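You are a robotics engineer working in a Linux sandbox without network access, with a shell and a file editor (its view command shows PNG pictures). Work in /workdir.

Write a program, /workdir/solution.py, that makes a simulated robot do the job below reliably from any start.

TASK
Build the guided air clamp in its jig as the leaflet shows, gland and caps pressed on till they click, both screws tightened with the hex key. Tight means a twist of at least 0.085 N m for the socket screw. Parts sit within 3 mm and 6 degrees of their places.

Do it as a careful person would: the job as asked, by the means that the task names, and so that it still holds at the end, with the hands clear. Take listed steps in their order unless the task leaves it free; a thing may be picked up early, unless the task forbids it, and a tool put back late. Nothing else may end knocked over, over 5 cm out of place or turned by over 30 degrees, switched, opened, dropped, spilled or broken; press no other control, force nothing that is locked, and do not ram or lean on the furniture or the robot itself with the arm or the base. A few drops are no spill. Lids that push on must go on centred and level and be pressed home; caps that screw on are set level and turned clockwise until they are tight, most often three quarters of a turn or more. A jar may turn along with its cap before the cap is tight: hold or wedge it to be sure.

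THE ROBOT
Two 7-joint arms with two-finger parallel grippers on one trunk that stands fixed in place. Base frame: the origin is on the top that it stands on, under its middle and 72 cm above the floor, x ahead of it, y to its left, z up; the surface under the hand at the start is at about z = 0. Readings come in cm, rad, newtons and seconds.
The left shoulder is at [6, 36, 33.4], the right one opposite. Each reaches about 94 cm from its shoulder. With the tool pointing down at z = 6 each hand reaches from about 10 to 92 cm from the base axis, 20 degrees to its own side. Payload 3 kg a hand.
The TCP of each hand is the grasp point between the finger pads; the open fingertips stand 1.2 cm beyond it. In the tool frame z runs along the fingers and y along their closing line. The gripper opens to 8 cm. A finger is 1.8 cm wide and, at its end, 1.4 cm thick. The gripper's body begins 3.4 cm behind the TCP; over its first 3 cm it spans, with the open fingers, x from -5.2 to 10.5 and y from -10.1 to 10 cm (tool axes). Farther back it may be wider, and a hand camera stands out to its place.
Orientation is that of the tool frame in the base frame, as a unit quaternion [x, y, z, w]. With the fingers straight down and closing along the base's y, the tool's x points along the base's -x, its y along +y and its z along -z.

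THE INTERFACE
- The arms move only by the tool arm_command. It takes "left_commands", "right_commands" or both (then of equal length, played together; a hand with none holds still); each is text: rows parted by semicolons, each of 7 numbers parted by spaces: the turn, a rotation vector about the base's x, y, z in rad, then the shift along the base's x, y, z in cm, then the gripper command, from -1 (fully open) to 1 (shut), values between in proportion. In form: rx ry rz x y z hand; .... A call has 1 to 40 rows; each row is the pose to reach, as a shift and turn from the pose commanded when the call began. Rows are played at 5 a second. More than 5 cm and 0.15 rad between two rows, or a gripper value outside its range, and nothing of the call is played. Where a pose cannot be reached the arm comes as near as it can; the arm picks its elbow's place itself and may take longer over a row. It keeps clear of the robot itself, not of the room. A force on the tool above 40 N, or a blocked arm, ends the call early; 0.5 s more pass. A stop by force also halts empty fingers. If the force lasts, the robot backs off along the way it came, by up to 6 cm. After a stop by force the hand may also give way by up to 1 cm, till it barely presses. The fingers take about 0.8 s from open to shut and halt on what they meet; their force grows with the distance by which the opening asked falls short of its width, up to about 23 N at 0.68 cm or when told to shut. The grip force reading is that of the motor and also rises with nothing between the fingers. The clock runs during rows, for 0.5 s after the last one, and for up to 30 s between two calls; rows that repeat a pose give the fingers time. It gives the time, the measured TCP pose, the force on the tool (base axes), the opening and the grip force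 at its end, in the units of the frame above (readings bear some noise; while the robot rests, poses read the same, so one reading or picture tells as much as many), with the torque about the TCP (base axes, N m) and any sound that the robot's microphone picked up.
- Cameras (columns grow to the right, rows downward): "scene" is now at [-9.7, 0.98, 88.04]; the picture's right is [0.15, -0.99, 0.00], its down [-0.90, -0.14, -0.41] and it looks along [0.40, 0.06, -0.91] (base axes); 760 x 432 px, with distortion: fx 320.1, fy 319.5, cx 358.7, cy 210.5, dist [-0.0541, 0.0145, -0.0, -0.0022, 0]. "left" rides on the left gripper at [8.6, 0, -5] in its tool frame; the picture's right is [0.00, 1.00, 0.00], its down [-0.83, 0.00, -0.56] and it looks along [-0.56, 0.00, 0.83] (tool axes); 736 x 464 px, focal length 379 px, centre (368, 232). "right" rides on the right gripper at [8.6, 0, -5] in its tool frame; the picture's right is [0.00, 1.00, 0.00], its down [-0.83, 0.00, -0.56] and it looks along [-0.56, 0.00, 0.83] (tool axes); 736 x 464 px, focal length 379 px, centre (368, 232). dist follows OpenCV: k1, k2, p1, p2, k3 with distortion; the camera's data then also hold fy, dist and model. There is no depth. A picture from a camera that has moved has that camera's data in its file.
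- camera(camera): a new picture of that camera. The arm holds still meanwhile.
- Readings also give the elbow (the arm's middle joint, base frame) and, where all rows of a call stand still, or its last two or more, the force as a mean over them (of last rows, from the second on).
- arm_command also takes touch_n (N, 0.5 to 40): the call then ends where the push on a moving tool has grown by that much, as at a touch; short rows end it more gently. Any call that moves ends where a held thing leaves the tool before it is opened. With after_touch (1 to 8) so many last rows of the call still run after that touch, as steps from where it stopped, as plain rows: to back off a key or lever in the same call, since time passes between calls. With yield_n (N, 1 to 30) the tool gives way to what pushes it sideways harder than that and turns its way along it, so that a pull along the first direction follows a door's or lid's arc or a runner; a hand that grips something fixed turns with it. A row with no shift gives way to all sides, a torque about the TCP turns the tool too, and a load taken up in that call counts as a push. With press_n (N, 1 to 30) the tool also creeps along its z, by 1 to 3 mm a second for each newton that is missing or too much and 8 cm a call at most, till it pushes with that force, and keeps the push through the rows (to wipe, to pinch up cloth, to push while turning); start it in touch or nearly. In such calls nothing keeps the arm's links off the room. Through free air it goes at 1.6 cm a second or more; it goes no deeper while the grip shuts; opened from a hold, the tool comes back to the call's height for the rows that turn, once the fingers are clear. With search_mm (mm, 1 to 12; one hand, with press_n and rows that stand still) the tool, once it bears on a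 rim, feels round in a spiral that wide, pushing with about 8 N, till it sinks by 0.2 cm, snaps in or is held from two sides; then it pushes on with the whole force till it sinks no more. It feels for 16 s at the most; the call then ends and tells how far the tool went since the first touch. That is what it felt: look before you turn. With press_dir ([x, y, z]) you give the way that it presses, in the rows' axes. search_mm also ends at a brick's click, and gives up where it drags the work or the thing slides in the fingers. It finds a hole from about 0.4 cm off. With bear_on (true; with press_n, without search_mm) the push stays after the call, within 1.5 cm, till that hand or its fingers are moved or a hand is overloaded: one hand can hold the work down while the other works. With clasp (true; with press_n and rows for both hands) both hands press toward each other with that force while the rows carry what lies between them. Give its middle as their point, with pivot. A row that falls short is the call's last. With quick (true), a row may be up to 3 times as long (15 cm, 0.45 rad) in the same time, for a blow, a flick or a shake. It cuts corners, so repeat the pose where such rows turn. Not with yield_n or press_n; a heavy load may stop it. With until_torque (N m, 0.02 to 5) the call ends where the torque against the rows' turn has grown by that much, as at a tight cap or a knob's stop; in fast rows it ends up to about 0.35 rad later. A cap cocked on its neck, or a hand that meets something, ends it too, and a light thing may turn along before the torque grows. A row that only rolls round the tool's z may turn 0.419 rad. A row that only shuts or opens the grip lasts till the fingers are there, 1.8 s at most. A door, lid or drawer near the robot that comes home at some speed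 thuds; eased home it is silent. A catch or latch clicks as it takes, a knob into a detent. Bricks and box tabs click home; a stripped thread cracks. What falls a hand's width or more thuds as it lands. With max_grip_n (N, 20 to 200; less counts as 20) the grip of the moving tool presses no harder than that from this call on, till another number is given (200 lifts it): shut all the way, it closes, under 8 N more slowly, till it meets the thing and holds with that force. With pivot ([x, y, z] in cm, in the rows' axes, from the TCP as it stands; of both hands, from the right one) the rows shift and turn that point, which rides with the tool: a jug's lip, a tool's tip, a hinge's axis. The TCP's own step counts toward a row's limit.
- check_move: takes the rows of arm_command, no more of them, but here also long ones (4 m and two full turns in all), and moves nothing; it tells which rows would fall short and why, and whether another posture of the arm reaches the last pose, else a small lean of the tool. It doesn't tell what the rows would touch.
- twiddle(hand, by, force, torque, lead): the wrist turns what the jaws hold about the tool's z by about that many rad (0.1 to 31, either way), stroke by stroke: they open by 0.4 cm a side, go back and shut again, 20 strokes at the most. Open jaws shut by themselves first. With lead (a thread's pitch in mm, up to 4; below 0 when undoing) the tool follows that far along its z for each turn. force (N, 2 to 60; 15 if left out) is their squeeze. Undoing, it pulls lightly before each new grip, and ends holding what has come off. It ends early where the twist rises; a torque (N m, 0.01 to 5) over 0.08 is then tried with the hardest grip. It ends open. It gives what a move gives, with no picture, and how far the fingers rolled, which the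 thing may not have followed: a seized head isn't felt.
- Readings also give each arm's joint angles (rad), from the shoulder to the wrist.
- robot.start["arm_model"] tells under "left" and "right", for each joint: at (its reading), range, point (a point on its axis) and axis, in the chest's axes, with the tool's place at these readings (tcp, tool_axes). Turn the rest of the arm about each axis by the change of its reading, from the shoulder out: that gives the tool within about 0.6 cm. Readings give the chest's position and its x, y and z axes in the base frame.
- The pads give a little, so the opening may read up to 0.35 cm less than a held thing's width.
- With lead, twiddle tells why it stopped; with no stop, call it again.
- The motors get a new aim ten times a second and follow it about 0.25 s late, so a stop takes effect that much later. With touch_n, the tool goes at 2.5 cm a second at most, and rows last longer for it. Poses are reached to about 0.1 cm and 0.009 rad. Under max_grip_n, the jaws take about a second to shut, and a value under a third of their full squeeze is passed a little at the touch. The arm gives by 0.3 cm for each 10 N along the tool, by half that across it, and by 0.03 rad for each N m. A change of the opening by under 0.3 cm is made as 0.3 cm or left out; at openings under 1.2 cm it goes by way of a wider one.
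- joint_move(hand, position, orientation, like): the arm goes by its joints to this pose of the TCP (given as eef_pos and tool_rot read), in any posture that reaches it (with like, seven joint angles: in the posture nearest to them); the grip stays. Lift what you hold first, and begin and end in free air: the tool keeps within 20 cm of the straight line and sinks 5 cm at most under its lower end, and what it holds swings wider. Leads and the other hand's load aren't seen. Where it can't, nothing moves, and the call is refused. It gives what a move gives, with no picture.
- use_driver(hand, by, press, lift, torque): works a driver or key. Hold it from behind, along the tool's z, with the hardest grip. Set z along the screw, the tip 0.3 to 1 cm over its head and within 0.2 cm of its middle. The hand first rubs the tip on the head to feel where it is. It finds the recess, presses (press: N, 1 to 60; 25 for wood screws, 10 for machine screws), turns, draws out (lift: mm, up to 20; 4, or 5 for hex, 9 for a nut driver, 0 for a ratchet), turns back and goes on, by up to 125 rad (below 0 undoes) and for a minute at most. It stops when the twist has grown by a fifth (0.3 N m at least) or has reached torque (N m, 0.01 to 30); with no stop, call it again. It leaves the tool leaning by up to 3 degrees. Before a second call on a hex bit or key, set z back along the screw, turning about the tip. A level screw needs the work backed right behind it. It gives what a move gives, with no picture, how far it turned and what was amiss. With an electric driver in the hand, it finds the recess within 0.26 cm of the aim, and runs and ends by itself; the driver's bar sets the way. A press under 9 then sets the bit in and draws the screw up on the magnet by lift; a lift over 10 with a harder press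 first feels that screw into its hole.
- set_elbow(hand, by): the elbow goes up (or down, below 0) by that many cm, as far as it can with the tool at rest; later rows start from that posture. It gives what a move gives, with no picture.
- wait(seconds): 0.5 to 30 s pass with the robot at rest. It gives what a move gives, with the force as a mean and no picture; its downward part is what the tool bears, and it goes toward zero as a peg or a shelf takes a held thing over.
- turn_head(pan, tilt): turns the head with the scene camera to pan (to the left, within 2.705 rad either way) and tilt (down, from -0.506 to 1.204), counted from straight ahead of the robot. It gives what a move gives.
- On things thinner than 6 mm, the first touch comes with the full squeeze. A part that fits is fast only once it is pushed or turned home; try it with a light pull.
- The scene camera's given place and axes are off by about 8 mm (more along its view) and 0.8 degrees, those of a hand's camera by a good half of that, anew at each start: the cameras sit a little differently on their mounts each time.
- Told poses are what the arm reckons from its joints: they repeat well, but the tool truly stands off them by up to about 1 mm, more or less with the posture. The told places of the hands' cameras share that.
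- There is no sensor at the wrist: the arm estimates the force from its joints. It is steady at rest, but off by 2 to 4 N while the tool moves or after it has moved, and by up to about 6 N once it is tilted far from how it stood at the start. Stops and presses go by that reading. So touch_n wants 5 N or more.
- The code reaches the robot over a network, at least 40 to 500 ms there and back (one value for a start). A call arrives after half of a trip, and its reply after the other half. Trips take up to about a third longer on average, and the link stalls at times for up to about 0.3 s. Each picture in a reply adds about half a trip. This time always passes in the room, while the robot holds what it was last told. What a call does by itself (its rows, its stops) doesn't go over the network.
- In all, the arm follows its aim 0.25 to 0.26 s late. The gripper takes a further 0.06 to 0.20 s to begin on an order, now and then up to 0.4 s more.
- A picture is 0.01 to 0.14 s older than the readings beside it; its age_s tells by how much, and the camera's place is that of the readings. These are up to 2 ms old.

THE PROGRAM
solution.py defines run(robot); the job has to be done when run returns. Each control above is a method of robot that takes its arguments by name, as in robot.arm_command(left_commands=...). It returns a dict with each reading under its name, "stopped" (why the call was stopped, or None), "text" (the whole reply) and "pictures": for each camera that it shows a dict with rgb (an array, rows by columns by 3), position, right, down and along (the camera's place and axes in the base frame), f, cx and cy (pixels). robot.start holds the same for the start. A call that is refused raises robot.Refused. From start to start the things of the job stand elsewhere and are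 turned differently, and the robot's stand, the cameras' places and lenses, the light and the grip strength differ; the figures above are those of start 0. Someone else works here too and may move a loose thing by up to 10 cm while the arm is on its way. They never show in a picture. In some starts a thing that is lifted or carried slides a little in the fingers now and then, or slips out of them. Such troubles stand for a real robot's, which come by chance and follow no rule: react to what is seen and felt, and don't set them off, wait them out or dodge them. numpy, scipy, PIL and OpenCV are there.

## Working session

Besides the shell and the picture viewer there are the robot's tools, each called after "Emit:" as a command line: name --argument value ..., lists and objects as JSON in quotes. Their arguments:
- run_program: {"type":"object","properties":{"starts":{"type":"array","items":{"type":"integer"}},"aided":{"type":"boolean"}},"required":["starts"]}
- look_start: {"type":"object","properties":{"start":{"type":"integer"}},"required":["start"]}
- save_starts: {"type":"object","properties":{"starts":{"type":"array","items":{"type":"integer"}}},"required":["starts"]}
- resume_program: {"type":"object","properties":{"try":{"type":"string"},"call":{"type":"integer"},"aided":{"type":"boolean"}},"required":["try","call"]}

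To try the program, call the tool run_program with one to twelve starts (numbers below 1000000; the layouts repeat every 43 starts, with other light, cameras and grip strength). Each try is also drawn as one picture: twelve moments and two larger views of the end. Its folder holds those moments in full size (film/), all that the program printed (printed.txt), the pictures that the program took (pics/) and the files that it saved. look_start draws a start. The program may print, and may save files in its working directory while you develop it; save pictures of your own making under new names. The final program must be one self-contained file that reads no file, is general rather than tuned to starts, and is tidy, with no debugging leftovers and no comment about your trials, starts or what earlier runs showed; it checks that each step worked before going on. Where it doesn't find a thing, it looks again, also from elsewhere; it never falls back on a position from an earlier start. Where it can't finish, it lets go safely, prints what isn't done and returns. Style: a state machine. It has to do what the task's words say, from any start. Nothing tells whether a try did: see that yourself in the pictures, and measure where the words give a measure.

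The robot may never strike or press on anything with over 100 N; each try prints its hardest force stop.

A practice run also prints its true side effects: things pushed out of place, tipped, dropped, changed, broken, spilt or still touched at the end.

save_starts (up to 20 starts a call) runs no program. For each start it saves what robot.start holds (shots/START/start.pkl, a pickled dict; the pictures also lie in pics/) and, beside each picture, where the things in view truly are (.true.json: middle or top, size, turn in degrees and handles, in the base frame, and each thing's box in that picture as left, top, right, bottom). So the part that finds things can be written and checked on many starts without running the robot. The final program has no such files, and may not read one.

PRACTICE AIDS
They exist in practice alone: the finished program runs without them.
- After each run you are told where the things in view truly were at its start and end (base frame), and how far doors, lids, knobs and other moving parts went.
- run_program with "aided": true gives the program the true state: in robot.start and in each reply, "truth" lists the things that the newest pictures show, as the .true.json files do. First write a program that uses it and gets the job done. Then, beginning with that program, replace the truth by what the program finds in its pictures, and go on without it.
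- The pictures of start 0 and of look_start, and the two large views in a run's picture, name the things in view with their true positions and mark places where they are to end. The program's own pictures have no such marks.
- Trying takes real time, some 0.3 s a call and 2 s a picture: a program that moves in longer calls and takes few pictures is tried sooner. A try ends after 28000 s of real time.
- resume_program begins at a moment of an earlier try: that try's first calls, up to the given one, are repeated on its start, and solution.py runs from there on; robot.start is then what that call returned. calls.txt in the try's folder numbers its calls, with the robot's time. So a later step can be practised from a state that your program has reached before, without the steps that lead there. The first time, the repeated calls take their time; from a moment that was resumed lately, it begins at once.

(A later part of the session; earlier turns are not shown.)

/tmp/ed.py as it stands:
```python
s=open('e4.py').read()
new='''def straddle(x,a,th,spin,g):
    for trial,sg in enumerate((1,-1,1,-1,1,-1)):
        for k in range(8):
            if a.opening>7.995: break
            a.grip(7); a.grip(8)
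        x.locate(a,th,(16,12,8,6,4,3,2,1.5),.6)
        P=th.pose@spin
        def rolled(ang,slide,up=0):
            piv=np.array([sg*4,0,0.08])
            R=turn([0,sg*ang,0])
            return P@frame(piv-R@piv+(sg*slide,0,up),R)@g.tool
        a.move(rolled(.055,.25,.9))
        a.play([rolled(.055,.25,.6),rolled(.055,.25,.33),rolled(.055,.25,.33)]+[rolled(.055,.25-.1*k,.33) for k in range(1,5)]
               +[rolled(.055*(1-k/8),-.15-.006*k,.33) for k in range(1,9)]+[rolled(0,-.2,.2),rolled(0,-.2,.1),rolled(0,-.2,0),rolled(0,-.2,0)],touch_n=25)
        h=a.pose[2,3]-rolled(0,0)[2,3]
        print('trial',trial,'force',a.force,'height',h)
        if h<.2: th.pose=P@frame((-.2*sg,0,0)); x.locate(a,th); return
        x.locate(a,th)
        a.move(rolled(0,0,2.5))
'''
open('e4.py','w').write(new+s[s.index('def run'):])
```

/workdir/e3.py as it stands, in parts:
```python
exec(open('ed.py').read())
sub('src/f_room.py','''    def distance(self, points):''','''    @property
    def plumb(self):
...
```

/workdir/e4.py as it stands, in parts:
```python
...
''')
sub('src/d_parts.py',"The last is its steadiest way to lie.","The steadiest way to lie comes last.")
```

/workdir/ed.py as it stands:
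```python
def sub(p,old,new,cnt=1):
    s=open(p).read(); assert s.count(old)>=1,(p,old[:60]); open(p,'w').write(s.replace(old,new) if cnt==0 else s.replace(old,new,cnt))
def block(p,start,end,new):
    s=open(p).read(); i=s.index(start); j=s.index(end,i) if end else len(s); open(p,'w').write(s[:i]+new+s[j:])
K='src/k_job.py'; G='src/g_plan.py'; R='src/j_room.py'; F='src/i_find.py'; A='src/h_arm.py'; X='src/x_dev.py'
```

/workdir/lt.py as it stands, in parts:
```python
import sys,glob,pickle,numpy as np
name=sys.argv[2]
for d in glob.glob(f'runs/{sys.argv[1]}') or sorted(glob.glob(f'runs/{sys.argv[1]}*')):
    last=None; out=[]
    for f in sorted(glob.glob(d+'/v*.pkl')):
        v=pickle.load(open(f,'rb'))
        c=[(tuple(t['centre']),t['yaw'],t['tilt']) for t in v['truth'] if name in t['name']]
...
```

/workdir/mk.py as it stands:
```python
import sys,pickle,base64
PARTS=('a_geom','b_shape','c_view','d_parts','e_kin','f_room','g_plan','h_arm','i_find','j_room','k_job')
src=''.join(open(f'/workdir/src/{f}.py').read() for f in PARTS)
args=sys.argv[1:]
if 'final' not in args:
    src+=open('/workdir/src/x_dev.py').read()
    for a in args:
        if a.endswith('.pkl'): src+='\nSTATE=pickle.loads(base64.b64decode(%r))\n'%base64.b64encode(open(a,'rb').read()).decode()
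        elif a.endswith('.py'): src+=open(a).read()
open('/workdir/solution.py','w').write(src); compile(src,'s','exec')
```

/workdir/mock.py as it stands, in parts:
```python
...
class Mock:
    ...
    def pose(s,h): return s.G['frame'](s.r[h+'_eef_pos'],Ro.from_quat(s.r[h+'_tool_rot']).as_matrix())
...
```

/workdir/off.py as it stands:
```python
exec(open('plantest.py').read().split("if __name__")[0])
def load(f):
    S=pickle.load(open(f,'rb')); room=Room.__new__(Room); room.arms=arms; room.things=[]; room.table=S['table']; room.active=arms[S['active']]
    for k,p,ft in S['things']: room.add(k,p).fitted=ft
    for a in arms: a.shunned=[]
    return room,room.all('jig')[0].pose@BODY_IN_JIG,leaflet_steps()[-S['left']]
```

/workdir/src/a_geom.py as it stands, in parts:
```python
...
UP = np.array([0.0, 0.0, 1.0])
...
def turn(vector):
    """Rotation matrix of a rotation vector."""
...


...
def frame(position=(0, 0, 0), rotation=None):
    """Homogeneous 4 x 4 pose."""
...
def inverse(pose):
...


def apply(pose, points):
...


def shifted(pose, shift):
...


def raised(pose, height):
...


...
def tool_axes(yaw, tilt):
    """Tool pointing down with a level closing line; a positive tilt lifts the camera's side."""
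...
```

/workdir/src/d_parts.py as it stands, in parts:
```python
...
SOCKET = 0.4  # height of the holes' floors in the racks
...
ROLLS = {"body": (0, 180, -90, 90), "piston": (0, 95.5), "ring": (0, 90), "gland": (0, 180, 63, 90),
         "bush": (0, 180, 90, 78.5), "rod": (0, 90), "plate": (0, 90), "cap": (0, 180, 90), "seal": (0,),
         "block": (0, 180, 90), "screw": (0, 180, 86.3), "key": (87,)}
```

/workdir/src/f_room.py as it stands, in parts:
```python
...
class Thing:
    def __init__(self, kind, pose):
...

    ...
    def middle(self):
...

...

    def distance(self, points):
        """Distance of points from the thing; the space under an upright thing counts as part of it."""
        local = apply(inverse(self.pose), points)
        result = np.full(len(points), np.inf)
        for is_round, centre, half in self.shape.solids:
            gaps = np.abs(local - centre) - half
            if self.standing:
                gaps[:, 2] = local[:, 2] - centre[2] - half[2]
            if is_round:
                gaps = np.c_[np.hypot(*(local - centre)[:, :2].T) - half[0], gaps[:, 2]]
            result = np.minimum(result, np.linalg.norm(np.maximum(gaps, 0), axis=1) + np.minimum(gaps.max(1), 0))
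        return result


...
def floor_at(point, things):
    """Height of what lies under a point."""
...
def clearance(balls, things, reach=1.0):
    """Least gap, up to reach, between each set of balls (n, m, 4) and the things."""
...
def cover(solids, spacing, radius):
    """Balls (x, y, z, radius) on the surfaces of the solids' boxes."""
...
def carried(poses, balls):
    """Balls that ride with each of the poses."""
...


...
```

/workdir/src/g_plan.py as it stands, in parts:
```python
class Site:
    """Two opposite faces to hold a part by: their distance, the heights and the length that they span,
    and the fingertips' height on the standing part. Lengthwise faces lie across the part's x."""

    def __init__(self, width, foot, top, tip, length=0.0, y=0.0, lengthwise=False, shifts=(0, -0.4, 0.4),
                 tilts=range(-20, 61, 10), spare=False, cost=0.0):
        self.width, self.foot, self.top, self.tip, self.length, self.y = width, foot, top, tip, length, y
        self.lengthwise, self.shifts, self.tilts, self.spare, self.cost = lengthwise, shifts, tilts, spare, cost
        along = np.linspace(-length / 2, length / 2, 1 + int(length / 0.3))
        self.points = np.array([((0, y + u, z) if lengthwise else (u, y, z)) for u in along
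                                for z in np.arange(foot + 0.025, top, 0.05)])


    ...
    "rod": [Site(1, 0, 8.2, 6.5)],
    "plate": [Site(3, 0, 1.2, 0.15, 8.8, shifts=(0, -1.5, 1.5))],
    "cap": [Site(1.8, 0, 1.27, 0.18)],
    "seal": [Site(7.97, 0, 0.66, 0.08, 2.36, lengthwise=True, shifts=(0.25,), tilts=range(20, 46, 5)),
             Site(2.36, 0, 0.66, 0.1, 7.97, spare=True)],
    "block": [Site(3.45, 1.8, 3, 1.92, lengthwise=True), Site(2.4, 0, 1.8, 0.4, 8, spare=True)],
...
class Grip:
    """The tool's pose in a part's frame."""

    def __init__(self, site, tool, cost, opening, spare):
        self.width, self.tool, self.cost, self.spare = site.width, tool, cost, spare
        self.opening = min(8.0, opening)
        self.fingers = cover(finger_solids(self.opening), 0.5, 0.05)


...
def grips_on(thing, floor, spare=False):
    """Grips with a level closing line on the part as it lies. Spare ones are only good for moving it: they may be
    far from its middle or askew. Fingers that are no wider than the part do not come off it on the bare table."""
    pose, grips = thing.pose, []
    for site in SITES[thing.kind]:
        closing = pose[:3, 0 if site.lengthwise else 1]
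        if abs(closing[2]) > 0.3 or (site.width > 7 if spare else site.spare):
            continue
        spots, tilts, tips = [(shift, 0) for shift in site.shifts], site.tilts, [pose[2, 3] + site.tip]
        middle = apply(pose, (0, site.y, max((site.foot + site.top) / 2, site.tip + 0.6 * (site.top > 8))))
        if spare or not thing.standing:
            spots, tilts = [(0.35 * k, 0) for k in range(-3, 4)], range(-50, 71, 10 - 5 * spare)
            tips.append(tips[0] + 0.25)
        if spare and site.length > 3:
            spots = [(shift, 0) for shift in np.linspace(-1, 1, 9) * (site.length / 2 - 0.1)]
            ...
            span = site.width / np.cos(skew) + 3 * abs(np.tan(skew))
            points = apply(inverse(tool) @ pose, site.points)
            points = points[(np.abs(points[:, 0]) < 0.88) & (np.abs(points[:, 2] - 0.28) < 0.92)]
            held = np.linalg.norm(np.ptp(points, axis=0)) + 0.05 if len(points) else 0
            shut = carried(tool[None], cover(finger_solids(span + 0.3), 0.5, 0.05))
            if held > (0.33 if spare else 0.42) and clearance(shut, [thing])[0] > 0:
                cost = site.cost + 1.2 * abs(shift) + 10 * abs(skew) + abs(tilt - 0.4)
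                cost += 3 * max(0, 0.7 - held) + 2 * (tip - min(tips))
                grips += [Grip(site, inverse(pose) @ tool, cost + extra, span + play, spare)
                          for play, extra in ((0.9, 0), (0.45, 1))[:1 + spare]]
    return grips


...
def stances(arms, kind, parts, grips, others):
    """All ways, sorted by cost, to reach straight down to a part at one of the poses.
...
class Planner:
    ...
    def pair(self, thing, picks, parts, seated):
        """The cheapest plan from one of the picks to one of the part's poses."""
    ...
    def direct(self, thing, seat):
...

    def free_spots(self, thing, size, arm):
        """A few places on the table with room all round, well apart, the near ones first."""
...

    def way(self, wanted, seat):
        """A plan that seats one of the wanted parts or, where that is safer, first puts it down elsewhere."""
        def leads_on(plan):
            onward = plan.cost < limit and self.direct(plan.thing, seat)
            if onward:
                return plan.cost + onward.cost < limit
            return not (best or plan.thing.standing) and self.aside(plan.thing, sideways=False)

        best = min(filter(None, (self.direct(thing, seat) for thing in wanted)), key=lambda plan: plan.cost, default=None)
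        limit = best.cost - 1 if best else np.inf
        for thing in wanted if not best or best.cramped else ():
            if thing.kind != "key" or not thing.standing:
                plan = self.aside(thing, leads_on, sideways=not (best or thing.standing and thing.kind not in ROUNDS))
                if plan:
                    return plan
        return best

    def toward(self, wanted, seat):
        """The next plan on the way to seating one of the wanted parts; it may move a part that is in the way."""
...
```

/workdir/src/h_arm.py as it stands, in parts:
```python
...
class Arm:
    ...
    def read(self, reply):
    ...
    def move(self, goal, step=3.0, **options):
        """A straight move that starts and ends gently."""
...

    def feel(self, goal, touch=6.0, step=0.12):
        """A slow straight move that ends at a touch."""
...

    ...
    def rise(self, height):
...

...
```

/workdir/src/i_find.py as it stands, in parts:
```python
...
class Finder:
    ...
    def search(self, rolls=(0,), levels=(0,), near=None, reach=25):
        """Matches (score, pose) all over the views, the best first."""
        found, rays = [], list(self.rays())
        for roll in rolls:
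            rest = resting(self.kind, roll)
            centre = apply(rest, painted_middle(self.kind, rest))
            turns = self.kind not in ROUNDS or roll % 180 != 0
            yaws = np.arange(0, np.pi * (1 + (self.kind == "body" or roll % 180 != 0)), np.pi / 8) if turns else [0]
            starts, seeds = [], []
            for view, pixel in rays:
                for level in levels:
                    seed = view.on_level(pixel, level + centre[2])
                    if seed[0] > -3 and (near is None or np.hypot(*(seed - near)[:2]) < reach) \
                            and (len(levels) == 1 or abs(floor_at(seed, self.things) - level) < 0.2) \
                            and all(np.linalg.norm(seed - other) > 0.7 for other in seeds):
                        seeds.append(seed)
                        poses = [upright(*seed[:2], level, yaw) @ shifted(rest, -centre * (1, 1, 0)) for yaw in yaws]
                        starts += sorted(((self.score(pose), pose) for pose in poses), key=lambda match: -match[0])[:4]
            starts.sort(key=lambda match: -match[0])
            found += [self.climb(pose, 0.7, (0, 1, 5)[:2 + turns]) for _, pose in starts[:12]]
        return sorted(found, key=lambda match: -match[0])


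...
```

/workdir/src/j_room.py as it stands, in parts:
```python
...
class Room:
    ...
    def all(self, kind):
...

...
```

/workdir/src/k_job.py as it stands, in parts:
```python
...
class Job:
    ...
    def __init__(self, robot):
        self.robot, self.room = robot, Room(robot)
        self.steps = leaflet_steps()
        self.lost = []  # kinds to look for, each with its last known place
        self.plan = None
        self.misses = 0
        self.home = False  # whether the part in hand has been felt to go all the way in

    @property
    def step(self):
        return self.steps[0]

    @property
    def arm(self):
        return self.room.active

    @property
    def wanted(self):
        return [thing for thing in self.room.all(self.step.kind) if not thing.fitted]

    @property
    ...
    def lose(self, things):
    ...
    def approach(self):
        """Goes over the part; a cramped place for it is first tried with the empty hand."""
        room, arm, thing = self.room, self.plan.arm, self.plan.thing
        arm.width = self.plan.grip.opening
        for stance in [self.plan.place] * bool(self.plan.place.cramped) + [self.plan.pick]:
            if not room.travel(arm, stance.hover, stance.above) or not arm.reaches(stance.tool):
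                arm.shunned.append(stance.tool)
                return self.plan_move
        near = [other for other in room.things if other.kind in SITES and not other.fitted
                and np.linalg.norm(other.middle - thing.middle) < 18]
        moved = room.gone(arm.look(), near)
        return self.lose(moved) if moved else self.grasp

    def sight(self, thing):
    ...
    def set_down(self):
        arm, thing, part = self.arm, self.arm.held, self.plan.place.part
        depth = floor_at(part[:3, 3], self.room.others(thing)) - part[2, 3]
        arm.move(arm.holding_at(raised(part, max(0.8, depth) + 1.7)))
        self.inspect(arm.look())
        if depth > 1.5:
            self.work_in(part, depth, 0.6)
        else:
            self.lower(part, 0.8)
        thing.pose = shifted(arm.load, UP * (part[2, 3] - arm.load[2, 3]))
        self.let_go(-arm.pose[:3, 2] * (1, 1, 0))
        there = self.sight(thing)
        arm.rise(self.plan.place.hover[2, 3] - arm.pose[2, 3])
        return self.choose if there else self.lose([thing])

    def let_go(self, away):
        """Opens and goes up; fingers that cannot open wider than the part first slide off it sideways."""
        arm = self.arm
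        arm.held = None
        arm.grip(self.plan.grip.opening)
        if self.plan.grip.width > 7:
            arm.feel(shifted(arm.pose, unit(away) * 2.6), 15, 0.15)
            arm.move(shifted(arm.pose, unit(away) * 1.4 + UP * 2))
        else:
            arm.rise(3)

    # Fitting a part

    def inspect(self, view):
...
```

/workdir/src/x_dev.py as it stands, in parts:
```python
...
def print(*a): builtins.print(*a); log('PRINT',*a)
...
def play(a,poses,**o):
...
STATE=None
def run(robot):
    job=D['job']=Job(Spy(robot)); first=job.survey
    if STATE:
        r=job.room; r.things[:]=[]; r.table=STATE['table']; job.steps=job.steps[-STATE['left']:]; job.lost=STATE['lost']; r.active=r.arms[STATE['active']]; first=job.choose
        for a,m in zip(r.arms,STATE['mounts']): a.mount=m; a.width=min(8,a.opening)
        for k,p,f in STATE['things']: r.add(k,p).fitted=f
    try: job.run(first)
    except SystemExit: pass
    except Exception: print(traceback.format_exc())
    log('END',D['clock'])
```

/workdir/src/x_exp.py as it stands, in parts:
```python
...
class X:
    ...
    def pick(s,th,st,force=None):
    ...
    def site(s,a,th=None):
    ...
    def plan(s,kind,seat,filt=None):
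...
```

```bash
cd /workdir && python - <<'E'
exec(open('ed.py').read())
sub(G,'''and the fingertips' height on the standing part. Lengthwise faces lie across the part's x."""''','''and the fingertips' height on the standing part. The faces lie across the given axis of the part; for its top
    and bottom, foot and top count along y."""''')
sub(G,'y=0.0, lengthwise=False, shifts','y=0.0, axis=1, shifts')
sub(G,'self.lengthwise, self.shifts, self.tilts, self.spare, self.cost = lengthwise, shifts','self.axis, self.shifts, self.tilts, self.spare, self.cost = axis, shifts')
sub(G,'''        self.points = np.array([((0, y + u, z) if lengthwise else (u, y, z)) for u in along
                                for z in np.arange(foot + 0.025, top, 0.05)])''','''        self.points = np.array([((0, y + u, v), (u, y, v), (u, v, tip))[axis] for u in along
                                for v in np.arange(foot + 0.025, top, 0.05)])''')
s=open(G).read().replace('lengthwise=True','axis=0'); open(G,'w').write(s)
sub(G,'closing = pose[:3, 0 if site.lengthwise else 1]','closing = pose[:3, site.axis]')
sub(G,'''    "plate": [Site(3, 0, 1.2, 0.15, 8.8, shifts=(0, -1.5, 1.5))],''','''    "plate": [Site(3, 0, 1.2, 0.15, 8.8, shifts=(0, -1.5, 1.5)), Site(1.2, -1.5, 1.5, 0.6, 8.8, axis=2, spare=True)],''')
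sub(G,'''             Site(2.36, 0, 0.66, 0.1, 7.97, spare=True)],''','''             Site(2.36, 0, 0.66, 0.1, 7.97, spare=True), Site(0.66, -1.18, 1.18, 0.33, 7.97, axis=2, spare=True)],''')
sub(G,'''        if abs(closing[2]) > 0.3 or (site.width > 7 if spare else site.spare):''','''        if abs(closing[2]) > 0.3 or site.spare and not spare or site.width > 7 and (spare or not thing.standing):''')
sub(G,'''            onward = plan.cost < limit and self.direct(plan.thing, seat)
''','''            if plan.thing.on_edge:
                return True
            onward = plan.cost < limit and self.direct(plan.thing, seat)
''')
sub('src/f_room.py','''    def distance(self, points):''','''    @property
    def on_edge(self):
        return self.kind in ("seal", "plate") and abs(self.pose[2, 2]) < 0.3

    def distance(self, points):''')
sub('src/d_parts.py','"seal": (0,),','"seal": (0, 90),')
sub(K,'''        self.let_go(-arm.pose[:3, 2] * (1, 1, 0))
        there''','''        self.let_go(-arm.pose[:3, 2] * (1, 1, 0), topple=thing.on_edge)
        there''')
sub(K,'''    def let_go(self, away):
        """Opens and goes up; fingers that cannot open wider than the part first slide off it sideways."""''','''    def let_go(self, away, topple=False):
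        """Opens and goes up, slantwise to lay a part over; fingers that cannot open wider than the part slide off it."""''')
sub(K,'''        else:
            arm.rise(3)

    # Fitting''','''        elif topple:
            arm.feel(shifted(arm.pose, arm.pose[:3, 1] * 4 + UP * 3), 10, 0.2)
        else:
            arm.rise(3)

    # Fitting''')
E
grep -n "there = " -A3 src/k_job.py; ls runs/045_start9/s*.pkl | tail -3; grep -n "call" runs/045_start9/log.txt | tail -8
```

```text
309:        there = self.sight(thing)
310-        arm.rise(self.plan.place.hover[2, 3] - arm.pose[2, 3])
311-        return self.choose if there else self.lose([thing])
312-
runs/045_start9/s0314.pkl
runs/045_start9/s0334.pkl
runs/045_start9/s0357.pkl
223:choose call 334 t=637 seal
225:grasp call 337 t=639 
227:insert call 345 t=654 
229:note_drop call 346 t=656 
231:back_off call 346 t=656 
232:search call 348 t=660 
234:choose call 357 t=670 seal
235:give_up call 357 t=670 
```

```bash
cd /workdir && sed -i 's/first=job.choose$/first=job.search if job.lost else job.choose/' src/x_dev.py && grep -c "job.search if" src/x_dev.py && cat > x_lost.py <<'E'

STATE['lost']=[(k,p[:3,3]) for k,p,f in STATE['things'] if k=='seal']
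STATE['things']=[t for t in STATE['things'] if t[0]!='seal']
E
python mk.py runs/045_start9/s0357.pkl x_lost.py
```

```text
1
```

Emit:
resume_program --try "045_start9" --call 357 --aided true

```text
start 9: the program ran to its end; ended at 936 s after 167 calls; force stops 0; side effects: none; picture: runs/051_start9/film.png
truly, at the start (base frame, cm): cylinder body middle [17.9, 21.8, 3.0], turned -61.0 degrees; piston middle [22.2, 33.2, 5.2], turned -67.0 degrees; bumper ring middle [32.4, 23.1, 0.5], turned 151.0 degrees; guide bush middle [43.2, 44.7, 1.3], turned 113.0 degrees; guide rod middle [44.0, 35.5, 5.6], turned -90.0 degrees; guide bush middle [53.8, 41.8, 1.3], turned 155.0 degrees; guide rod middle [44.0, 29.5, 5.6], turned -90.0 degrees; push plate middle [30.9, -33.4, 0.6], turned 121.0 degrees; seal plate middle [49.4, -0.9, 0.4], turned 98.0 degrees; port block middle [15.7, 1.0, 1.5], turned 138.0 degrees; rod gland middle [36.0, 48.7, 0.9], turned 114.0 degrees; lock cap middle [26.9, 19.2, 0.8], turned -166.0 degrees; lock cap middle [27.1, -13.5, 0.8], turned 178.0 degrees; lock cap middle [27.8, -18.4, 0.8], turned -14.0 degrees; socket screw middle [42.9, -24.6, 1.9], turned 10.0 degrees; socket screw middle [45.2, 20.2, 2.0], turned 112.0 degrees
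truly, at the end (base frame, cm): cylinder body middle [33.6, 10.0, 3.8], turned -90.0 degrees; guide bush middle [34.9, 13.0, 6.5], turned 157.0 degrees; guide bush middle [34.9, 7.0, 6.5], turned 23.0 degrees; push plate middle [34.9, 10.0, 10.4], turned -90.0 degrees; seal plate middle [31.6, 9.9, 3.4], turned 90.0 degrees; port block middle [31.6, 9.9, 5.2], turned -89.0 degrees; rod gland middle [34.9, 10.0, 6.9], turned 113.0 degrees; lock cap middle [34.9, 9.9, 11.8], turned 177.0 degrees; lock cap middle [35.0, 7.0, 11.8], turned -137.0 degrees; lock cap middle [34.9, 13.0, 11.8], turned 63.0 degrees; socket screw middle [31.6, 7.0, 4.8], turned -140.0 degrees; socket screw middle [27.7, 13.9, 0.4], turned 160.0 degrees; leaflet middle [64.3, 10.5, 13.3], turned -95.0 degrees; tee handle hex key middle [44.0, -17.0, 7.5], turned -90.0 degrees
The seal slipped out of the fingers.
Not done: fit the screw, tighten a screw, tighten a screw, put the key back.
```

```bash
cd /workdir; cat runs/051_start9/log.txt | grep -v "roll \|depth" | cut -c1-200 | head -90
```

```text
search call 0 t=0 
   SEEK seal [25.8  10.36  0.37] -> (array([25.76, 10.29,  1.17]), 'tilt', 90, 'TRUE [25.8, 10.4, 1.2] tilt 90 yaw 86.0') v4
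choose call 10 t=681 seal
   PLAN seal left aside [20.29 10.17  1.18] c10.5 tilt 45 from [25.76 10.29  1.17] grip [0.   1.38 0.32] w 0.66
grasp call 13 t=691 
      sight v6 [-0.04  0.11  0.  ] [-0.3 -0.7  0. ] 0.96/53
      [3 ] z=2.54 err [-0.01  0.   -0.13] f [0.0, 0.1, -0.2] w 0.64   
set_down call 21 t=703 
      inspect v7 [-0. -0.  0.] [ 0.  -0.2 -0. ] 0.09/33
      inspect v7 [-0. -0. -0.] [ 0.  -0.1 -0. ] 0.06/33
      inspect v7 [0.01 0.   0.01] [ 0.   0.1 -0. ] 0.03/35
      inspect v7 [-0.01 -0.   -0.02] [ 0.  -0.3  0. ] 0.06/34
      inspect v7 [0.02 0.   0.03] [ 0.   0.3 -0. ] 0.03/35
      inspect v7 [0.01 0.   0.02] [ 0.   0.1 -0. ] 0.03/35
      inspect v7 [0.03 0.   0.05] [ 0.   0.2 -0. ] 0.06/33
      [15 touch_=6] z=2.57 err [-0.01 -0.06  0.37] f [0.3, -1.1, 0.3] w 0.64 stopped in row 15 (left hand): the force on the tool changed  
      height 0.02
      sight v8 [-0.02 -0.01  0.  ] [-0.  0.  0.] 0.03/32
      sight v8 [ 0.23  0.4  -0.  ] [ 0.1 -0.   0.9] 0.11/38
search call 29 t=721 
   SEEK seal [19.99  9.94  1.18] -> (array([21.19,  9.91,  0.34]), 'tilt', 0, 'TRUE [21.2, 10.0, 0.4] tilt 180 yaw 95.0') v12
choose call 40 t=733 seal
   PLAN seal right seat c3.1 tilt 20 from [21.19  9.91  0.34] grip [-0.   -0.25  1.52] w 7.97
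grasp call 47 t=750 
      sight v14 [0.04 0.08 0.  ] [-0.   0.  -0.1] 1.00/196
      [20 touch_=16] z=1.67 err [-0.05  0.    1.69] f [3.2, -1.5, 0.2] w 7.98 stopped in row 5 (right hand): the force on the tool changed  
insert call 57 t=766 
      [9 ] z=9.86 err [ 0.76 -0.01  2.91] f [2.5, -0.8, -0.5] w 0.0 stopped in row 6 (right hand): the held thing left the tool; thud 
note_drop call 58 t=768 
PRINT The seal slipped out of the fingers.
back_off call 58 t=768 
search call 60 t=772 
   SEEK seal [28.46  9.92  0.33] -> (array([23.27,  9.59,  0.33]), 'tilt', 0, 'TRUE [23.3, 9.6, 0.4] tilt 0 yaw 88.0') v18
choose call 69 t=782 seal
   PLAN seal right seat c3.1 tilt 20 from [23.27  9.59  0.33] grip [-0.   -0.25  1.52] w 7.97
grasp call 74 t=790 
      sight v20 [0.04 0.05 0.01] [-0.   0.  -0.1] 0.99/196
insert call 83 t=804 
      inspect v21 [ 0.01 -0.03  0.08] [-0.2 -0.5  0.2] 0.98/184
      measure_work v21 [ 0.05 -0.   -0.  ] [ 0.3 -0.2 -0.1] 0.66/311
      [15 touch_=6] z=4.53 err [-0.04  0.03  0.48] f [3.7, -0.8, 1.0] w 7.9 stopped in row 13 (right hand): the force on the tool change  
      height 0.13
check_seat call 91 t=820 
      measure_work v22 [0.02 0.02 0.03] [ 0.  -0.2  0.5] 0.56/180
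      measure_work v22 [-0.02  0.04  0.06] [0.  0.3 1.1] 0.39/195
      seen_in_seat v22 [-0.08 -0.05  0.13] [] 0.78/154
      seen_in_seat v22 [-0.04 -0.08 -0.24] [] 0.72/154
      SEAT seal 0.13 v22
choose call 93 t=823 block
   PLAN block right seat c1.3 tilt 40 from [15.64  1.02  1.5 ] grip [-0.   -0.4   3.42] w 3.45
grasp call 96 t=826 
      sight v24 [ 0.05 -0.05 -0.  ] [ 0.  -0.  -0.1] 0.88/182
      [3 ] z=3.36 err [ 0.   -0.02 -0.1 ] f [3.1, -2.0, 0.0] w 3.36   
insert call 104 t=839 
      inspect v25 [-0.04 -0.01  0.03] [ 0.1 -0.3 -0. ] 0.87/158
      measure_work v25 [-0.03  0.03  0.09] [-0.1  0.3  0.6] 0.66/744
      [12 touch_=6] z=7.09 err [-0.    0.04  0.36] f [1.5, -1.5, 0.4] w 3.36 stopped in row 12 (right hand): the force on the tool change  
      height 0.01
check_seat call 111 t=850 
      measure_work v26 [0.01 0.06 0.  ] [0. 0. 1.] 0.73/287
      seen_in_seat v26 [-0.05 -0.02  0.11] [] 0.94/154
      seen_in_seat v26 [-0.02 -0.02 -0.26] [] 0.90/152
      SEAT block 0.11 v26
choose call 113 t=853 screw
   PLAN screw right seat c1.3 tilt 40 from [ 43.02 -24.7    1.9 ] grip [0.4  0.   4.25] w 1
grasp call 116 t=857 
      sight v28 [-0.04  0.06  0.  ] [ 0. -0.  0.] 0.73/83
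      [3 ] z=4.27 err [0.   0.   0.01] f [2.3, -1.6, 1.2] w 0.84   
insert call 126 t=873 
      inspect v29 [0.09 0.02 0.1 ] [-0.1  0.3 -0. ] 0.70/56
      inspect v29 [0.04 0.02 0.05] [-0.1  0.5 -0. ] 0.84/56
      measure_work v29 [-0.03  0.05  0.09] [-0.   0.2  0.9] 0.76/467
      height -0.02
check_seat call 133 t=884 
      measure_work v30 [-0.01  0.04  0.07] [0.  0.2 0.9] 0.77/462
      seen_in_seat v30 [-0.05 -0.01  0.03] [] 0.51/55
      seen_in_seat v30 [-0.03 -0.    0.01] [] 0.45/55
      SEAT screw 0.03 v30
choose call 135 t=887 screw
   PLAN screw right seat c1.3 tilt 40 from [45.25 18.96  1.9 ] grip [0.4  0.   4.25] w 1
grasp call 138 t=891 
      sight v32 [0.07 0.05 0.  ] [0. 0. 0.] 0.50/56
      sight v32 [0.21 0.26 0.  ] [-0. -0.  0.] 0.73/55
      [3 ] z=4.24 err [-0.01  0.    0.01] f [2.2, -2.7, -0.2] w 0.9   
insert call 146 t=904 
      inspect v33 [ 0.02 -0.01  0.01] [0.1 1.9 0. ] 0.75/57
      inspect v33 [ 0.04 -0.01  0.03] [0.  0.6 0. ] 0.79/56
      inspect v33 [ 0.05 -0.01  0.11] [ 0.1 -5.1  0. ] 0.80/56
      measure_work v33 [-0.04  0.02  0.05] [0.  0.3 0.8] 0.74/494
      height -0.07
```

```bash
cd /workdir && awk '/insert call 146/,0' runs/051_start9/log.txt | cut -c1-200 | head -50; python lt.py 051_start9 "socket screw" 2>&1 | tail -12
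```

```text
insert call 146 t=904 
      inspect v33 [ 0.02 -0.01  0.01] [0.1 1.9 0. ] 0.75/57
      inspect v33 [ 0.04 -0.01  0.03] [0.  0.6 0. ] 0.79/56
      inspect v33 [ 0.05 -0.01  0.11] [ 0.1 -5.1  0. ] 0.80/56
      measure_work v33 [-0.04  0.02  0.05] [0.  0.3 0.8] 0.74/494
      height -0.07
check_seat call 153 t=916 
      measure_work v34 [-0.03  0.    0.05] [0.  0.2 0.8] 0.72/486
      seen_in_seat v34 [-0.01 -0.02  0.  ] [] 0.50/56
      seen_in_seat v34 [ 0.04  0.03 -0.03] [] 0.48/56
      SEAT screw None v34
      measure_work v35 [-0.05 -0.06  0.04] [0.1 0.1 0.9] 0.81/765
      seen_in_seat v35 [ 0.01 -0.03  0.  ] [] 0.34/56
      seen_in_seat v35 [-0.04 -0.01 -0.03] [] 0.29/56
      SEAT screw None v35
   SEEK screw [31.7  12.92  4.72] -> (array([27.79, 13.79,  0.41]), 'tilt', 86, 'TRUE [27.7, 13.9, 0.4] tilt 86 yaw 160.0') v39
choose call 166 t=931 screw
give_up call 166 t=931 
PRINT Not done: fit the screw, tighten a screw, tighten a screw, put the key back.
END 936.0
051_start9
    v001 (42.9, -24.6, 1.9) 10 t0 (45.2, 20.2, 2.0) 112 t37
    v029 (31.8, 6.9, 8.4) -140 t1 (45.2, 20.2, 2.0) 112 t37
    v030 (31.6, 7.0, 4.8) -140 t0 (45.2, 20.2, 2.0) 112 t37
    v033 (31.6, 7.0, 4.8) -140 t0 (30.7, 13.1, 8.5) -175 t37
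    v034 (31.6, 7.0, 4.8) -140 t0 (27.7, 13.9, 0.4) 160 t86
```

```bash
cd /workdir && python vw.py 051_start9 31,32,33,38 "(168,100,568,464)" 0.9
```

```text
(no output)
```

View /workdir/v/a.png

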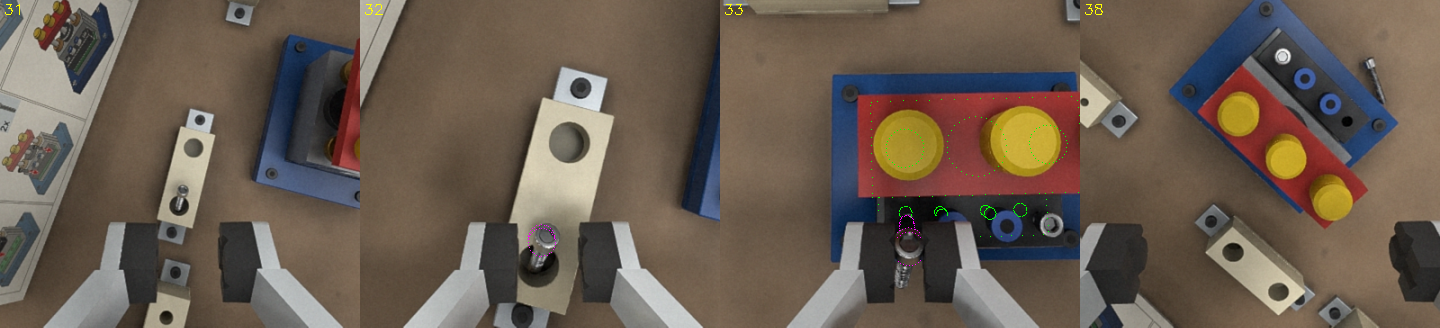

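```bash
cd /workdir && cat src/b_shape.py | sed -n 1,125p; sed -n 40,100p src/f_room.py
```

```text
# ------------------------------------------------------------------ shapes

def box(x, y, length, width, foot, top):
    """A solid is (is round, centre, half sizes)."""
    return False, np.array([x, y, (foot + top) / 2]), np.array([length, width, top - foot]) / 2


def disc(x, y, diameter, foot, top):
    return (True,) + box(x, y, diameter, diameter, foot, top)[1:]


def circle(x, y, diameter, z):
    """An edge is (points, tangents)."""
    angles = np.linspace(0, 2 * np.pi, 32, endpoint=False)
    spokes = np.c_[np.cos(angles), np.sin(angles), 0 * angles]
    return spokes * diameter / 2 + (x, y, z), np.cross(UP, spokes)


def line(start, end):
    start, end = np.array(start, float), np.array(end, float)
    count = int(np.clip(round(np.linalg.norm(end - start) * 3.1), 3, 16))
    points = start + (np.arange(count)[:, None] + 0.5) / count * (end - start)
    return points, np.tile(unit(end - start), (count, 1))


def rectangle(x, y, length, width, z):
    corners = [(x + i * length / 2, y + j * width / 2, z) for i, j in ((1, 1), (-1, 1), (-1, -1), (1, -1))]
    return [line(corners[i - 1], corners[i]) for i in range(4)]


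def solid_edges(solid):
    is_round, (x, y, z), (a, b, c) = solid
    if is_round:
        return [circle(x, y, 2 * a, z + c), circle(x, y, 2 * a, z - c)]
    posts = [line((x + i * a, y + j * b, z - c), (x + i * a, y + j * b, z + c)) for i in (-1, 1) for j in (-1, 1)]
    return rectangle(x, y, 2 * a, 2 * b, z + c) + rectangle(x, y, 2 * a, 2 * b, z - c) + posts


def solid_corners(solid):
    is_round, centre, half = solid
    if is_round:
        return np.vstack([points[::2] for points, _ in solid_edges(solid)])
    return centre + half * np.array([(i, j, k) for i in (-1, 1) for j in (-1, 1) for k in (-1, 1)])


def hidden(points, eye, solids):
    """Which points one of the solids hides from the eye."""
    rays = eye - points
    rays = np.where(np.abs(rays) < 1e-6, 1e-6, rays)
    result = np.zeros(len(points), bool)
    for is_round, centre, half in solids:
        start, half = points - centre, half - 0.02
        first, second = (-half - start) / rays, (half - start) / rays
        enter, leave = np.minimum(first, second).max(1), np.maximum(first, second).min(1)
        if is_round:
            square = (rays[:, :2] ** 2).sum(1)
            middle = -(start[:, :2] * rays[:, :2]).sum(1) / square
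            spread = middle ** 2 - ((start[:, :2] ** 2).sum(1) - half[0] ** 2) / square
            root = np.sign(spread) * np.sqrt(np.abs(spread))
            enter, leave = np.maximum(enter, middle - root), np.minimum(leave, middle + root)
        result |= np.maximum(enter, 0) < np.minimum(leave, 1)
    return result


def rounded_flanks(solid, radius, eye):
    """The outline, seen from the eye, of a box with rounded edges that just holds the solid."""
    _, centre, half = solid
    core, edges = half - radius / 2 ** 0.5, []
    for along in np.eye(3):
        for signs in itertools.product((-1, 1), repeat=2):
            corner = np.insert(signs, along.argmax(), 0)
            normal = unit(np.cross(along, eye - centre - corner * core))
            normal *= np.sign(normal @ corner) * (normal * corner * (normal @ corner) >= 0).all()
            edges.append(line(*(centre + corner * core + radius * normal + end * along * core for end in (-1, 1))))
    return edges


class Shape:
    """Boxes and upright cylinders, with the edges that a picture shows of them.

    Plain solids show no edges. Hulls, where given, are what shows of a thing whose solids hold a safety margin.
    With a rounding, the first solid's edges are rounded to that radius."""

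    def __init__(self, solids, marks=(), plain=(), hulls=None, rounding=0.0):
        self.sharp, self.marks, self.plain, self.rounding = list(solids[bool(rounding):]), list(marks), list(plain), rounding
        self.solids = list(solids) + self.plain
        self.edges = [edge for solid in self.sharp for edge in solid_edges(solid)] + self.marks
        self.corners = [solid_corners(solid) for solid in self.solids]
        self.hulls = hulls or self.corners
        self.height = max(centre[2] + half[2] for _, centre, half in self.solids)
        self.radius = max(np.hypot(*corners[:, :2].T).max() for corners in self.corners)

    def joined(self, other, shift):
        """One shape of this one and another that stands square to it."""
        sharp, plain = ([(is_round, centre + shift, half) for is_round, centre, half in solids]
                        for solids in (other.sharp, other.plain))
        marks = [(points + shift, tangents) for points, tangents in other.marks]
        return Shape(self.sharp + sharp, self.marks + marks, self.plain + plain)

    def outline(self, eye):
        """Points and tangents of all edges, with the round flanks as seen from the eye."""
        edges = self.edges + (rounded_flanks(self.solids[0], self.rounding, eye) if self.rounding else [])
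        for _, centre, half in (solid for solid in self.sharp if solid[0]):
            away = eye[:2] - centre[:2]
            spread = np.arccos(min(1, half[0] / max(np.linalg.norm(away), 1e-6)))
            for angle in np.arctan2(away[1], away[0]) + np.array([-spread, spread]):
                middle = centre + half[0] * np.array([np.cos(angle), np.sin(angle), 0])
                edges.append(line(middle - UP * half[2], middle + UP * half[2]))
        return np.vstack([edge[0] for edge in edges]), np.vstack([edge[1] for edge in edges])


def finger_solids(opening):
    solids = []
    for sign in (-1, 1):
        inner = sign * opening / 2
        solids += [box(0, inner + sign * 0.68, 1.85, 1.4, -0.7, 1.2),
                   box(0, inner + sign * 1.25, 2.1, 1.4, -1.6, -0.6),
                   box(0, inner + sign * 1.7, 2.2, 1.5, -3.4, -1.6)]
    return solids


def resting(kind, roll):
    """The pose of a part that lies on the table, rolled by so many degrees."""
    rotation = turn([np.radians(roll), 0, 0])
    return frame(-UP * (np.vstack(SHAPES[kind].corners) @ rotation[2]).min(), rotation)


def floor_at(point, things):
    """Height of what lies under a point."""
    tops = [0.0]
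    for thing in things:
        x, y, _ = apply(inverse(thing.pose), point)
        tops += [thing.pose[2, 3] + centre[2] + half[2] for _, centre, half in thing.shape.solids
                 if thing.standing and abs(x - centre[0]) < half[0] and abs(y - centre[1]) < half[1]]
    return max(tops)


def clearance(balls, things, reach=1.0):
    """Least gap, up to reach, between each set of balls (n, m, 4) and the things."""
    flat = balls.reshape(-1, 4)
    gaps = np.full(len(flat), float(reach))
    low, high = flat[:, :3] - flat[:, 3:] - reach, flat[:, :3] + flat[:, 3:] + reach
    for thing in things:
        corners = apply(thing.pose, np.vstack(thing.shape.corners))
        (left, front, _), (right, back, top) = corners.min(0), corners.max(0)
        near = np.flatnonzero(low[:, 2] < top)
        near = near[(low[near, 0] < right) & (high[near, 0] > left) & (low[near, 1] < back) & (high[near, 1] > front)]
        if len(near):
            gaps[near] = np.minimum(gaps[near], thing.distance(flat[near, :3]) - flat[near, 3])
    return gaps.reshape(balls.shape[:2]).min(1, initial=reach)


def cover(solids, spacing, radius):
    """Balls (x, y, z, radius) on the surfaces of the solids' boxes."""
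    points = []
    for _, centre, half in solids:
        grid = np.stack(np.meshgrid(*[np.linspace(-1, 1, int(np.ceil(2 * size / spacing)) + 1) for size in half]), -1)
        points.append(centre + half * grid[np.abs(grid).max(-1) == 1])
    points = np.vstack(points)
    return np.c_[points, np.full(len(points), radius)]


def carried(poses, balls):
    """Balls that ride with each of the poses."""
    centres = balls[:, :3] @ poses[:, :3, :3].transpose(0, 2, 1) + poses[:, None, :3, 3]
    return np.concatenate([centres, np.broadcast_to(balls[:, 3:], centres.shape[:2] + (1,))], 2)


HAND = np.vstack([cover([box(0, 0, 4, 20.4, -8, -3.4), box(-4, 0, 2.4, 3.2, -7.9, -4.5)], 1.2, 0.45),
                  carried(CAMERA[None], cover([box(0, 0, 2.6, 2.6, -2.9, -0.3)], 0.9, 0.25))[0],
                  [(0, y, -9.5, 3.2) for y in np.linspace(-8, 8, 7)],
                  np.linspace((3, 0, -8.7, 0.85), (8, 0, -7.15, 0.85), 7)])
SIGHT = np.linspace((1.2, 0, 0, 0.3), (*CAMERA[:3, 3], 0.3), 8)  # the line from the grasp to the camera


def link_balls(chain, joints):
    """Balls round the wrist and the forearm in each posture."""
    tools, points, axes = chain.forward(joints)
    wrist = carried(tools, np.array([(0, 0, -15, 6), (0, -4, -13, 5), (0, 0, -21, 7)]))
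    elbow, bend, across = points[:, 3], points[:, 5], axes[:, 5]
    centres = [bend, bend + 6 * across, bend - 6 * across] + [bend + (elbow - bend) * k for k in (0.25, 0.5, 0.75)]
```

```bash
cd /workdir && python - <<'E'
exec(open('ed.py').read())
FR='src/f_room.py'
sub(FR,'''    """Height of what lies under a point."""
    tops = [0.0]
    for thing in things:
        x, y, _ = apply(inverse(thing.pose), point)
        tops += [thing.pose[2, 3] + centre[2] + half[2] for _, centre, half in thing.shape.solids
                 if thing.standing and abs(x - centre[0]) < half[0] and abs(y - centre[1]) < half[1]]''','''    """Height of what lies under a point."""
    tops = [0.0]
    for thing in (thing for thing in things if thing.standing and thing.shape.height < 15):
        x, y, _ = apply(inverse(thing.pose), point)
        tops += [thing.pose[2, 3] + centre[2] + half[2] for _, centre, half in thing.shape.solids
                 if abs(x - centre[0]) < half[0] and abs(y - centre[1]) < half[1]]''')
sub(F,'(len(levels) == 1 or abs(floor_at(seed, self.things) - level) < 0.2)','(level == SOCKET or abs(floor_at(seed, self.things) - level) < 0.45)')
sub(G,'''    def __init__(self, site, tool, cost, opening, spare):
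        self.width, self.tool, self.cost, self.spare = site.width, tool, cost, spare''','''    def __init__(self, width, tool, cost, opening, spare):
        self.width, self.tool, self.cost, self.spare = width, tool, cost, spare''')
sub(G,'Grip(site, inverse(pose) @ tool','Grip(site.width, inverse(pose) @ tool')
sub(G,'''    def way(self, wanted, seat):''','''    def drag(self, thing):
        """A plan that draws a part into the open with the shut fingertips on its top."""
        others, corners = self.others(thing), apply(thing.pose, np.vstack(thing.shape.corners))
        top = corners[corners[:, 2] > corners[:, 2].max() - 0.1].mean(0) + UP * 0.1
        grips = [Grip(0, inverse(thing.pose) @ frame(top, tool_axes(yaw, tilt)) @ frame((x, 0, -1.2)), abs(x) + 3 * abs(tilt), 0, True)
                 for yaw in np.arange(12) * np.pi / 6 for tilt, x in ((0, 0), (0, 0.6), (0, -0.6), (-0.3, -0.8), (0.3, 0.8), (0.6, 0.8))]
        balls = cover(thing.shape.solids, 0.8, 0.3)
        tracks = [np.array([shifted(thing.pose, turn(UP * angle)[:, 0] * length) for length in (1, 3, 5)])
                  for angle in np.arange(12) * np.pi / 6]
        tracks.sort(key=lambda track: -clearance(carried(track, balls), others, 5).sum())
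        picks = stances(self.arms, thing.kind, [thing.pose], grips, others)
        return self.pair(thing, picks, [track[-1] for track in tracks[:2]], False)

    def way(self, wanted, seat):''')
sub(G,'''sideways=False)
        return plan''','''sideways=False)
        return plan or next(filter(None, (self.drag(thing) for thing in wanted if thing.middle[2] < 3)), None)''')
sub(K,'''        return self.lose(moved) if moved else self.grasp
''','''        return self.lose(moved) if moved else self.grasp if arm.width else self.drag

    def drag(self):
        """Draws a part that the fingers cannot get round into the open."""
        arm, plan = self.arm, self.plan
        way = (plan.place.tool - plan.pick.tool)[:3, 3]
        if arm.move(raised(plan.pick.tool, 1), touch_n=8):
            arm.feel(raised(plan.pick.tool, -0.6), 5)
            arm.play([shifted(arm.pose, way * k / 20) for k in range(1, 21)], press_n=5, press_dir=[0, 0, -1])
        self.lose([plan.thing])
        return self.back_off
''')
E
grep -n "search(" src/*.py | grep -v x_ | cut -c1-190
python - <<'E'
exec(open('/workdir/ed.py').read())
E
python mk.py && python t3.py 051_start9/s0166.pkl
```

```text
src/i_find.py:171:    def search(self, rolls=(0,), levels=(0,), near=None, reach=25):
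src/j_room.py:187:            return distinct(finder.search(near=point, reach=reach))
src/j_room.py:194:        return distinct(finder.search(ROLLS[finder.kind], sorted(tops | {0.0}), point, reach) + held)
src/j_room.py:252:                matches = self.finder(kind, views).search(levels=(SOCKET,) if kind == "key" else (0.0,))
src/j_room.py:258:                       for match in self.finder(other, views).search(near=pose[:3, 3], reach=3)):
src/k_job.py:97:            matches = room.finder("jig", views).search()
src/k_job.py:127:    def search(self):
051_start9/s0166.pkl screw 9 ['right c2.8 tilt 34>34 z0.06 [24. 18.]', 'right c0.1 tilt -0>-0 z0.06 [20. 21.]', 'left c8.2 tilt -30>56 z1.00 [22.  0.]', 'right c1.6 tilt 40>40 z1.00 seat']
```

```bash
cd /workdir && sed -i 's/if thing.standing and thing.shape.height < 15):/if thing.standing and thing.shape.height < 12):/' src/f_room.py && python mk.py && cat > t4.py <<'E'
exec(open('off.py').read())
room,B,step=load('runs/051_start9/s0166.pkl'); P=Planner(room); W=[t for t in room.all(step.kind) if not t.fitted]
print(W[0].pose, len(P.picks(W[0],True)))
p=P.toward(W,B@step.seat); t=p.thing; t.pose=p.place.part
pk=P.picks(t,True); print(len(pk), t.middle, len(grips_on(t,0,True)), floor_at(t.middle,room.others(t)))
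import collections
print(collections.Counter((k.arm.side,round(np.degrees(np.arcsin(k.tool[2,0])))) for k in pk))
for a in room.arms: print(P.free_spots(t,1.9,a))
for o in room.things: print(o.kind,o.middle)
E
python t4.py
```

```text
[[ 0.915  0.025 -0.402 28.553]
 [-0.403  0.06  -0.913 15.524]
 [ 0.001  0.998  0.065  0.29 ]
 [ 0.     0.     0.     1.   ]] 0
0 [23.458 16.289  0.413] 380 0.0
Counter()
[array([20., 10.,  0.]), array([34., 28.,  0.]), array([22.,  0.,  0.])]
[array([20., 12.,  0.]), array([22.,  0.,  0.]), array([30., -8.,  0.])]
mast [ 0.  0. 45.]
arm base [ 6.01 36.01 22.5 ]
arm base [  6.01 -35.99  22.5 ]
leaflet [64.456 10.404 13.3  ]
jig [33.998  9.916  1.14 ]
rod rack [44.024 32.402  1.5  ]
bush rack [45.21  17.875  1.1  ]
screw rack [43.988 -3.099  1.09 ]
key holder [ 43.955 -17.086   2.5  ]
body [33.698  9.917  3.765]
block [31.698  9.92   5.065]
plate [34.998  9.915 10.365]
gland [34.998  9.915  6.765]
piston [34.998  9.915  6.765]
ring [34.998  9.915  3.34 ]
cap [35.002 12.915 11.715]
cap [34.993  6.915 11.715]
bush [35.002 12.915  6.415]
screw [31.693  6.92   4.715]
key [ 43.99  -17.149   7.417]
cap [34.998  9.915 11.715]
bush [34.993  6.915  6.415]
rod [34.993  6.915  6.765]
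rod [35.002 12.915  6.765]
seal [31.698  9.92   3.195]
screw [23.458 16.289  0.413]
```

```bash
cd /workdir && wc -l runs/051_start9/calls.txt; head -3 runs/051_start9/calls.txt; tail -3 runs/051_start9/calls.txt; python mk.py runs/051_start9/s0166.pkl
```

```text
524 runs/051_start9/calls.txt
1 2.0 s arm_command
2 4.2 s arm_command
3 8.2 s joint_move
522 931.2 s joint_move
523 931.3 s camera
524 936.0 s arm_command
```

Emit:
resume_program --try "051_start9" --call 523 --aided true

```text
start 9: the program ran to its end; ended at 1514 s after 289 calls; force stops 2, the hardest at 40 N; side effects: none; picture: runs/052_start9/film.png
truly, at the start (base frame, cm): cylinder body middle [17.9, 21.8, 3.0], turned -61.0 degrees; piston middle [22.2, 33.2, 5.2], turned -67.0 degrees; bumper ring middle [32.4, 23.1, 0.5], turned 151.0 degrees; guide bush middle [43.2, 44.7, 1.3], turned 113.0 degrees; guide rod middle [44.0, 35.5, 5.6], turned -90.0 degrees; guide bush middle [53.8, 41.8, 1.3], turned 155.0 degrees; guide rod middle [44.0, 29.5, 5.6], turned -90.0 degrees; push plate middle [30.9, -33.4, 0.6], turned 121.0 degrees; seal plate middle [49.4, -0.9, 0.4], turned 98.0 degrees; port block middle [15.7, 1.0, 1.5], turned 138.0 degrees; rod gland middle [36.0, 48.7, 0.9], turned 114.0 degrees; lock cap middle [26.9, 19.2, 0.8], turned -166.0 degrees; lock cap middle [27.1, -13.5, 0.8], turned 178.0 degrees; lock cap middle [27.8, -18.4, 0.8], turned -14.0 degrees; socket screw middle [42.9, -24.6, 1.9], turned 10.0 degrees; socket screw middle [45.2, 20.2, 2.0], turned 112.0 degrees
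truly, at the end (base frame, cm): cylinder body middle [33.7, 10.0, 3.8], turned -91.0 degrees; guide bush middle [35.0, 13.0, 6.5], turned 156.0 degrees; guide bush middle [34.9, 7.0, 6.5], turned 22.0 degrees; guide rod middle [34.8, 7.0, 6.8], turned -92.0 degrees; push plate middle [34.9, 10.0, 10.4], turned -91.0 degrees; seal plate middle [31.7, 10.0, 3.3], turned 90.0 degrees; port block middle [31.7, 10.0, 5.2], turned -91.0 degrees; rod gland middle [35.0, 10.0, 6.9], turned 112.0 degrees; lock cap middle [35.0, 10.0, 11.8], turned 177.0 degrees; lock cap middle [34.8, 7.0, 11.8], turned -139.0 degrees; lock cap middle [35.0, 13.0, 11.8], turned 62.0 degrees; socket screw middle [31.7, 7.0, 4.2], turned -180.0 degrees; socket screw middle [31.7, 13.0, 4.2], turned 41.0 degrees; tee handle hex key middle [43.9, -17.1, 7.5], turned -90.0 degrees; leaflet middle [64.3, 10.5, 13.3], turned -95.0 degrees
The clamp is built, both screws are tight and the key is back in its holder.
```

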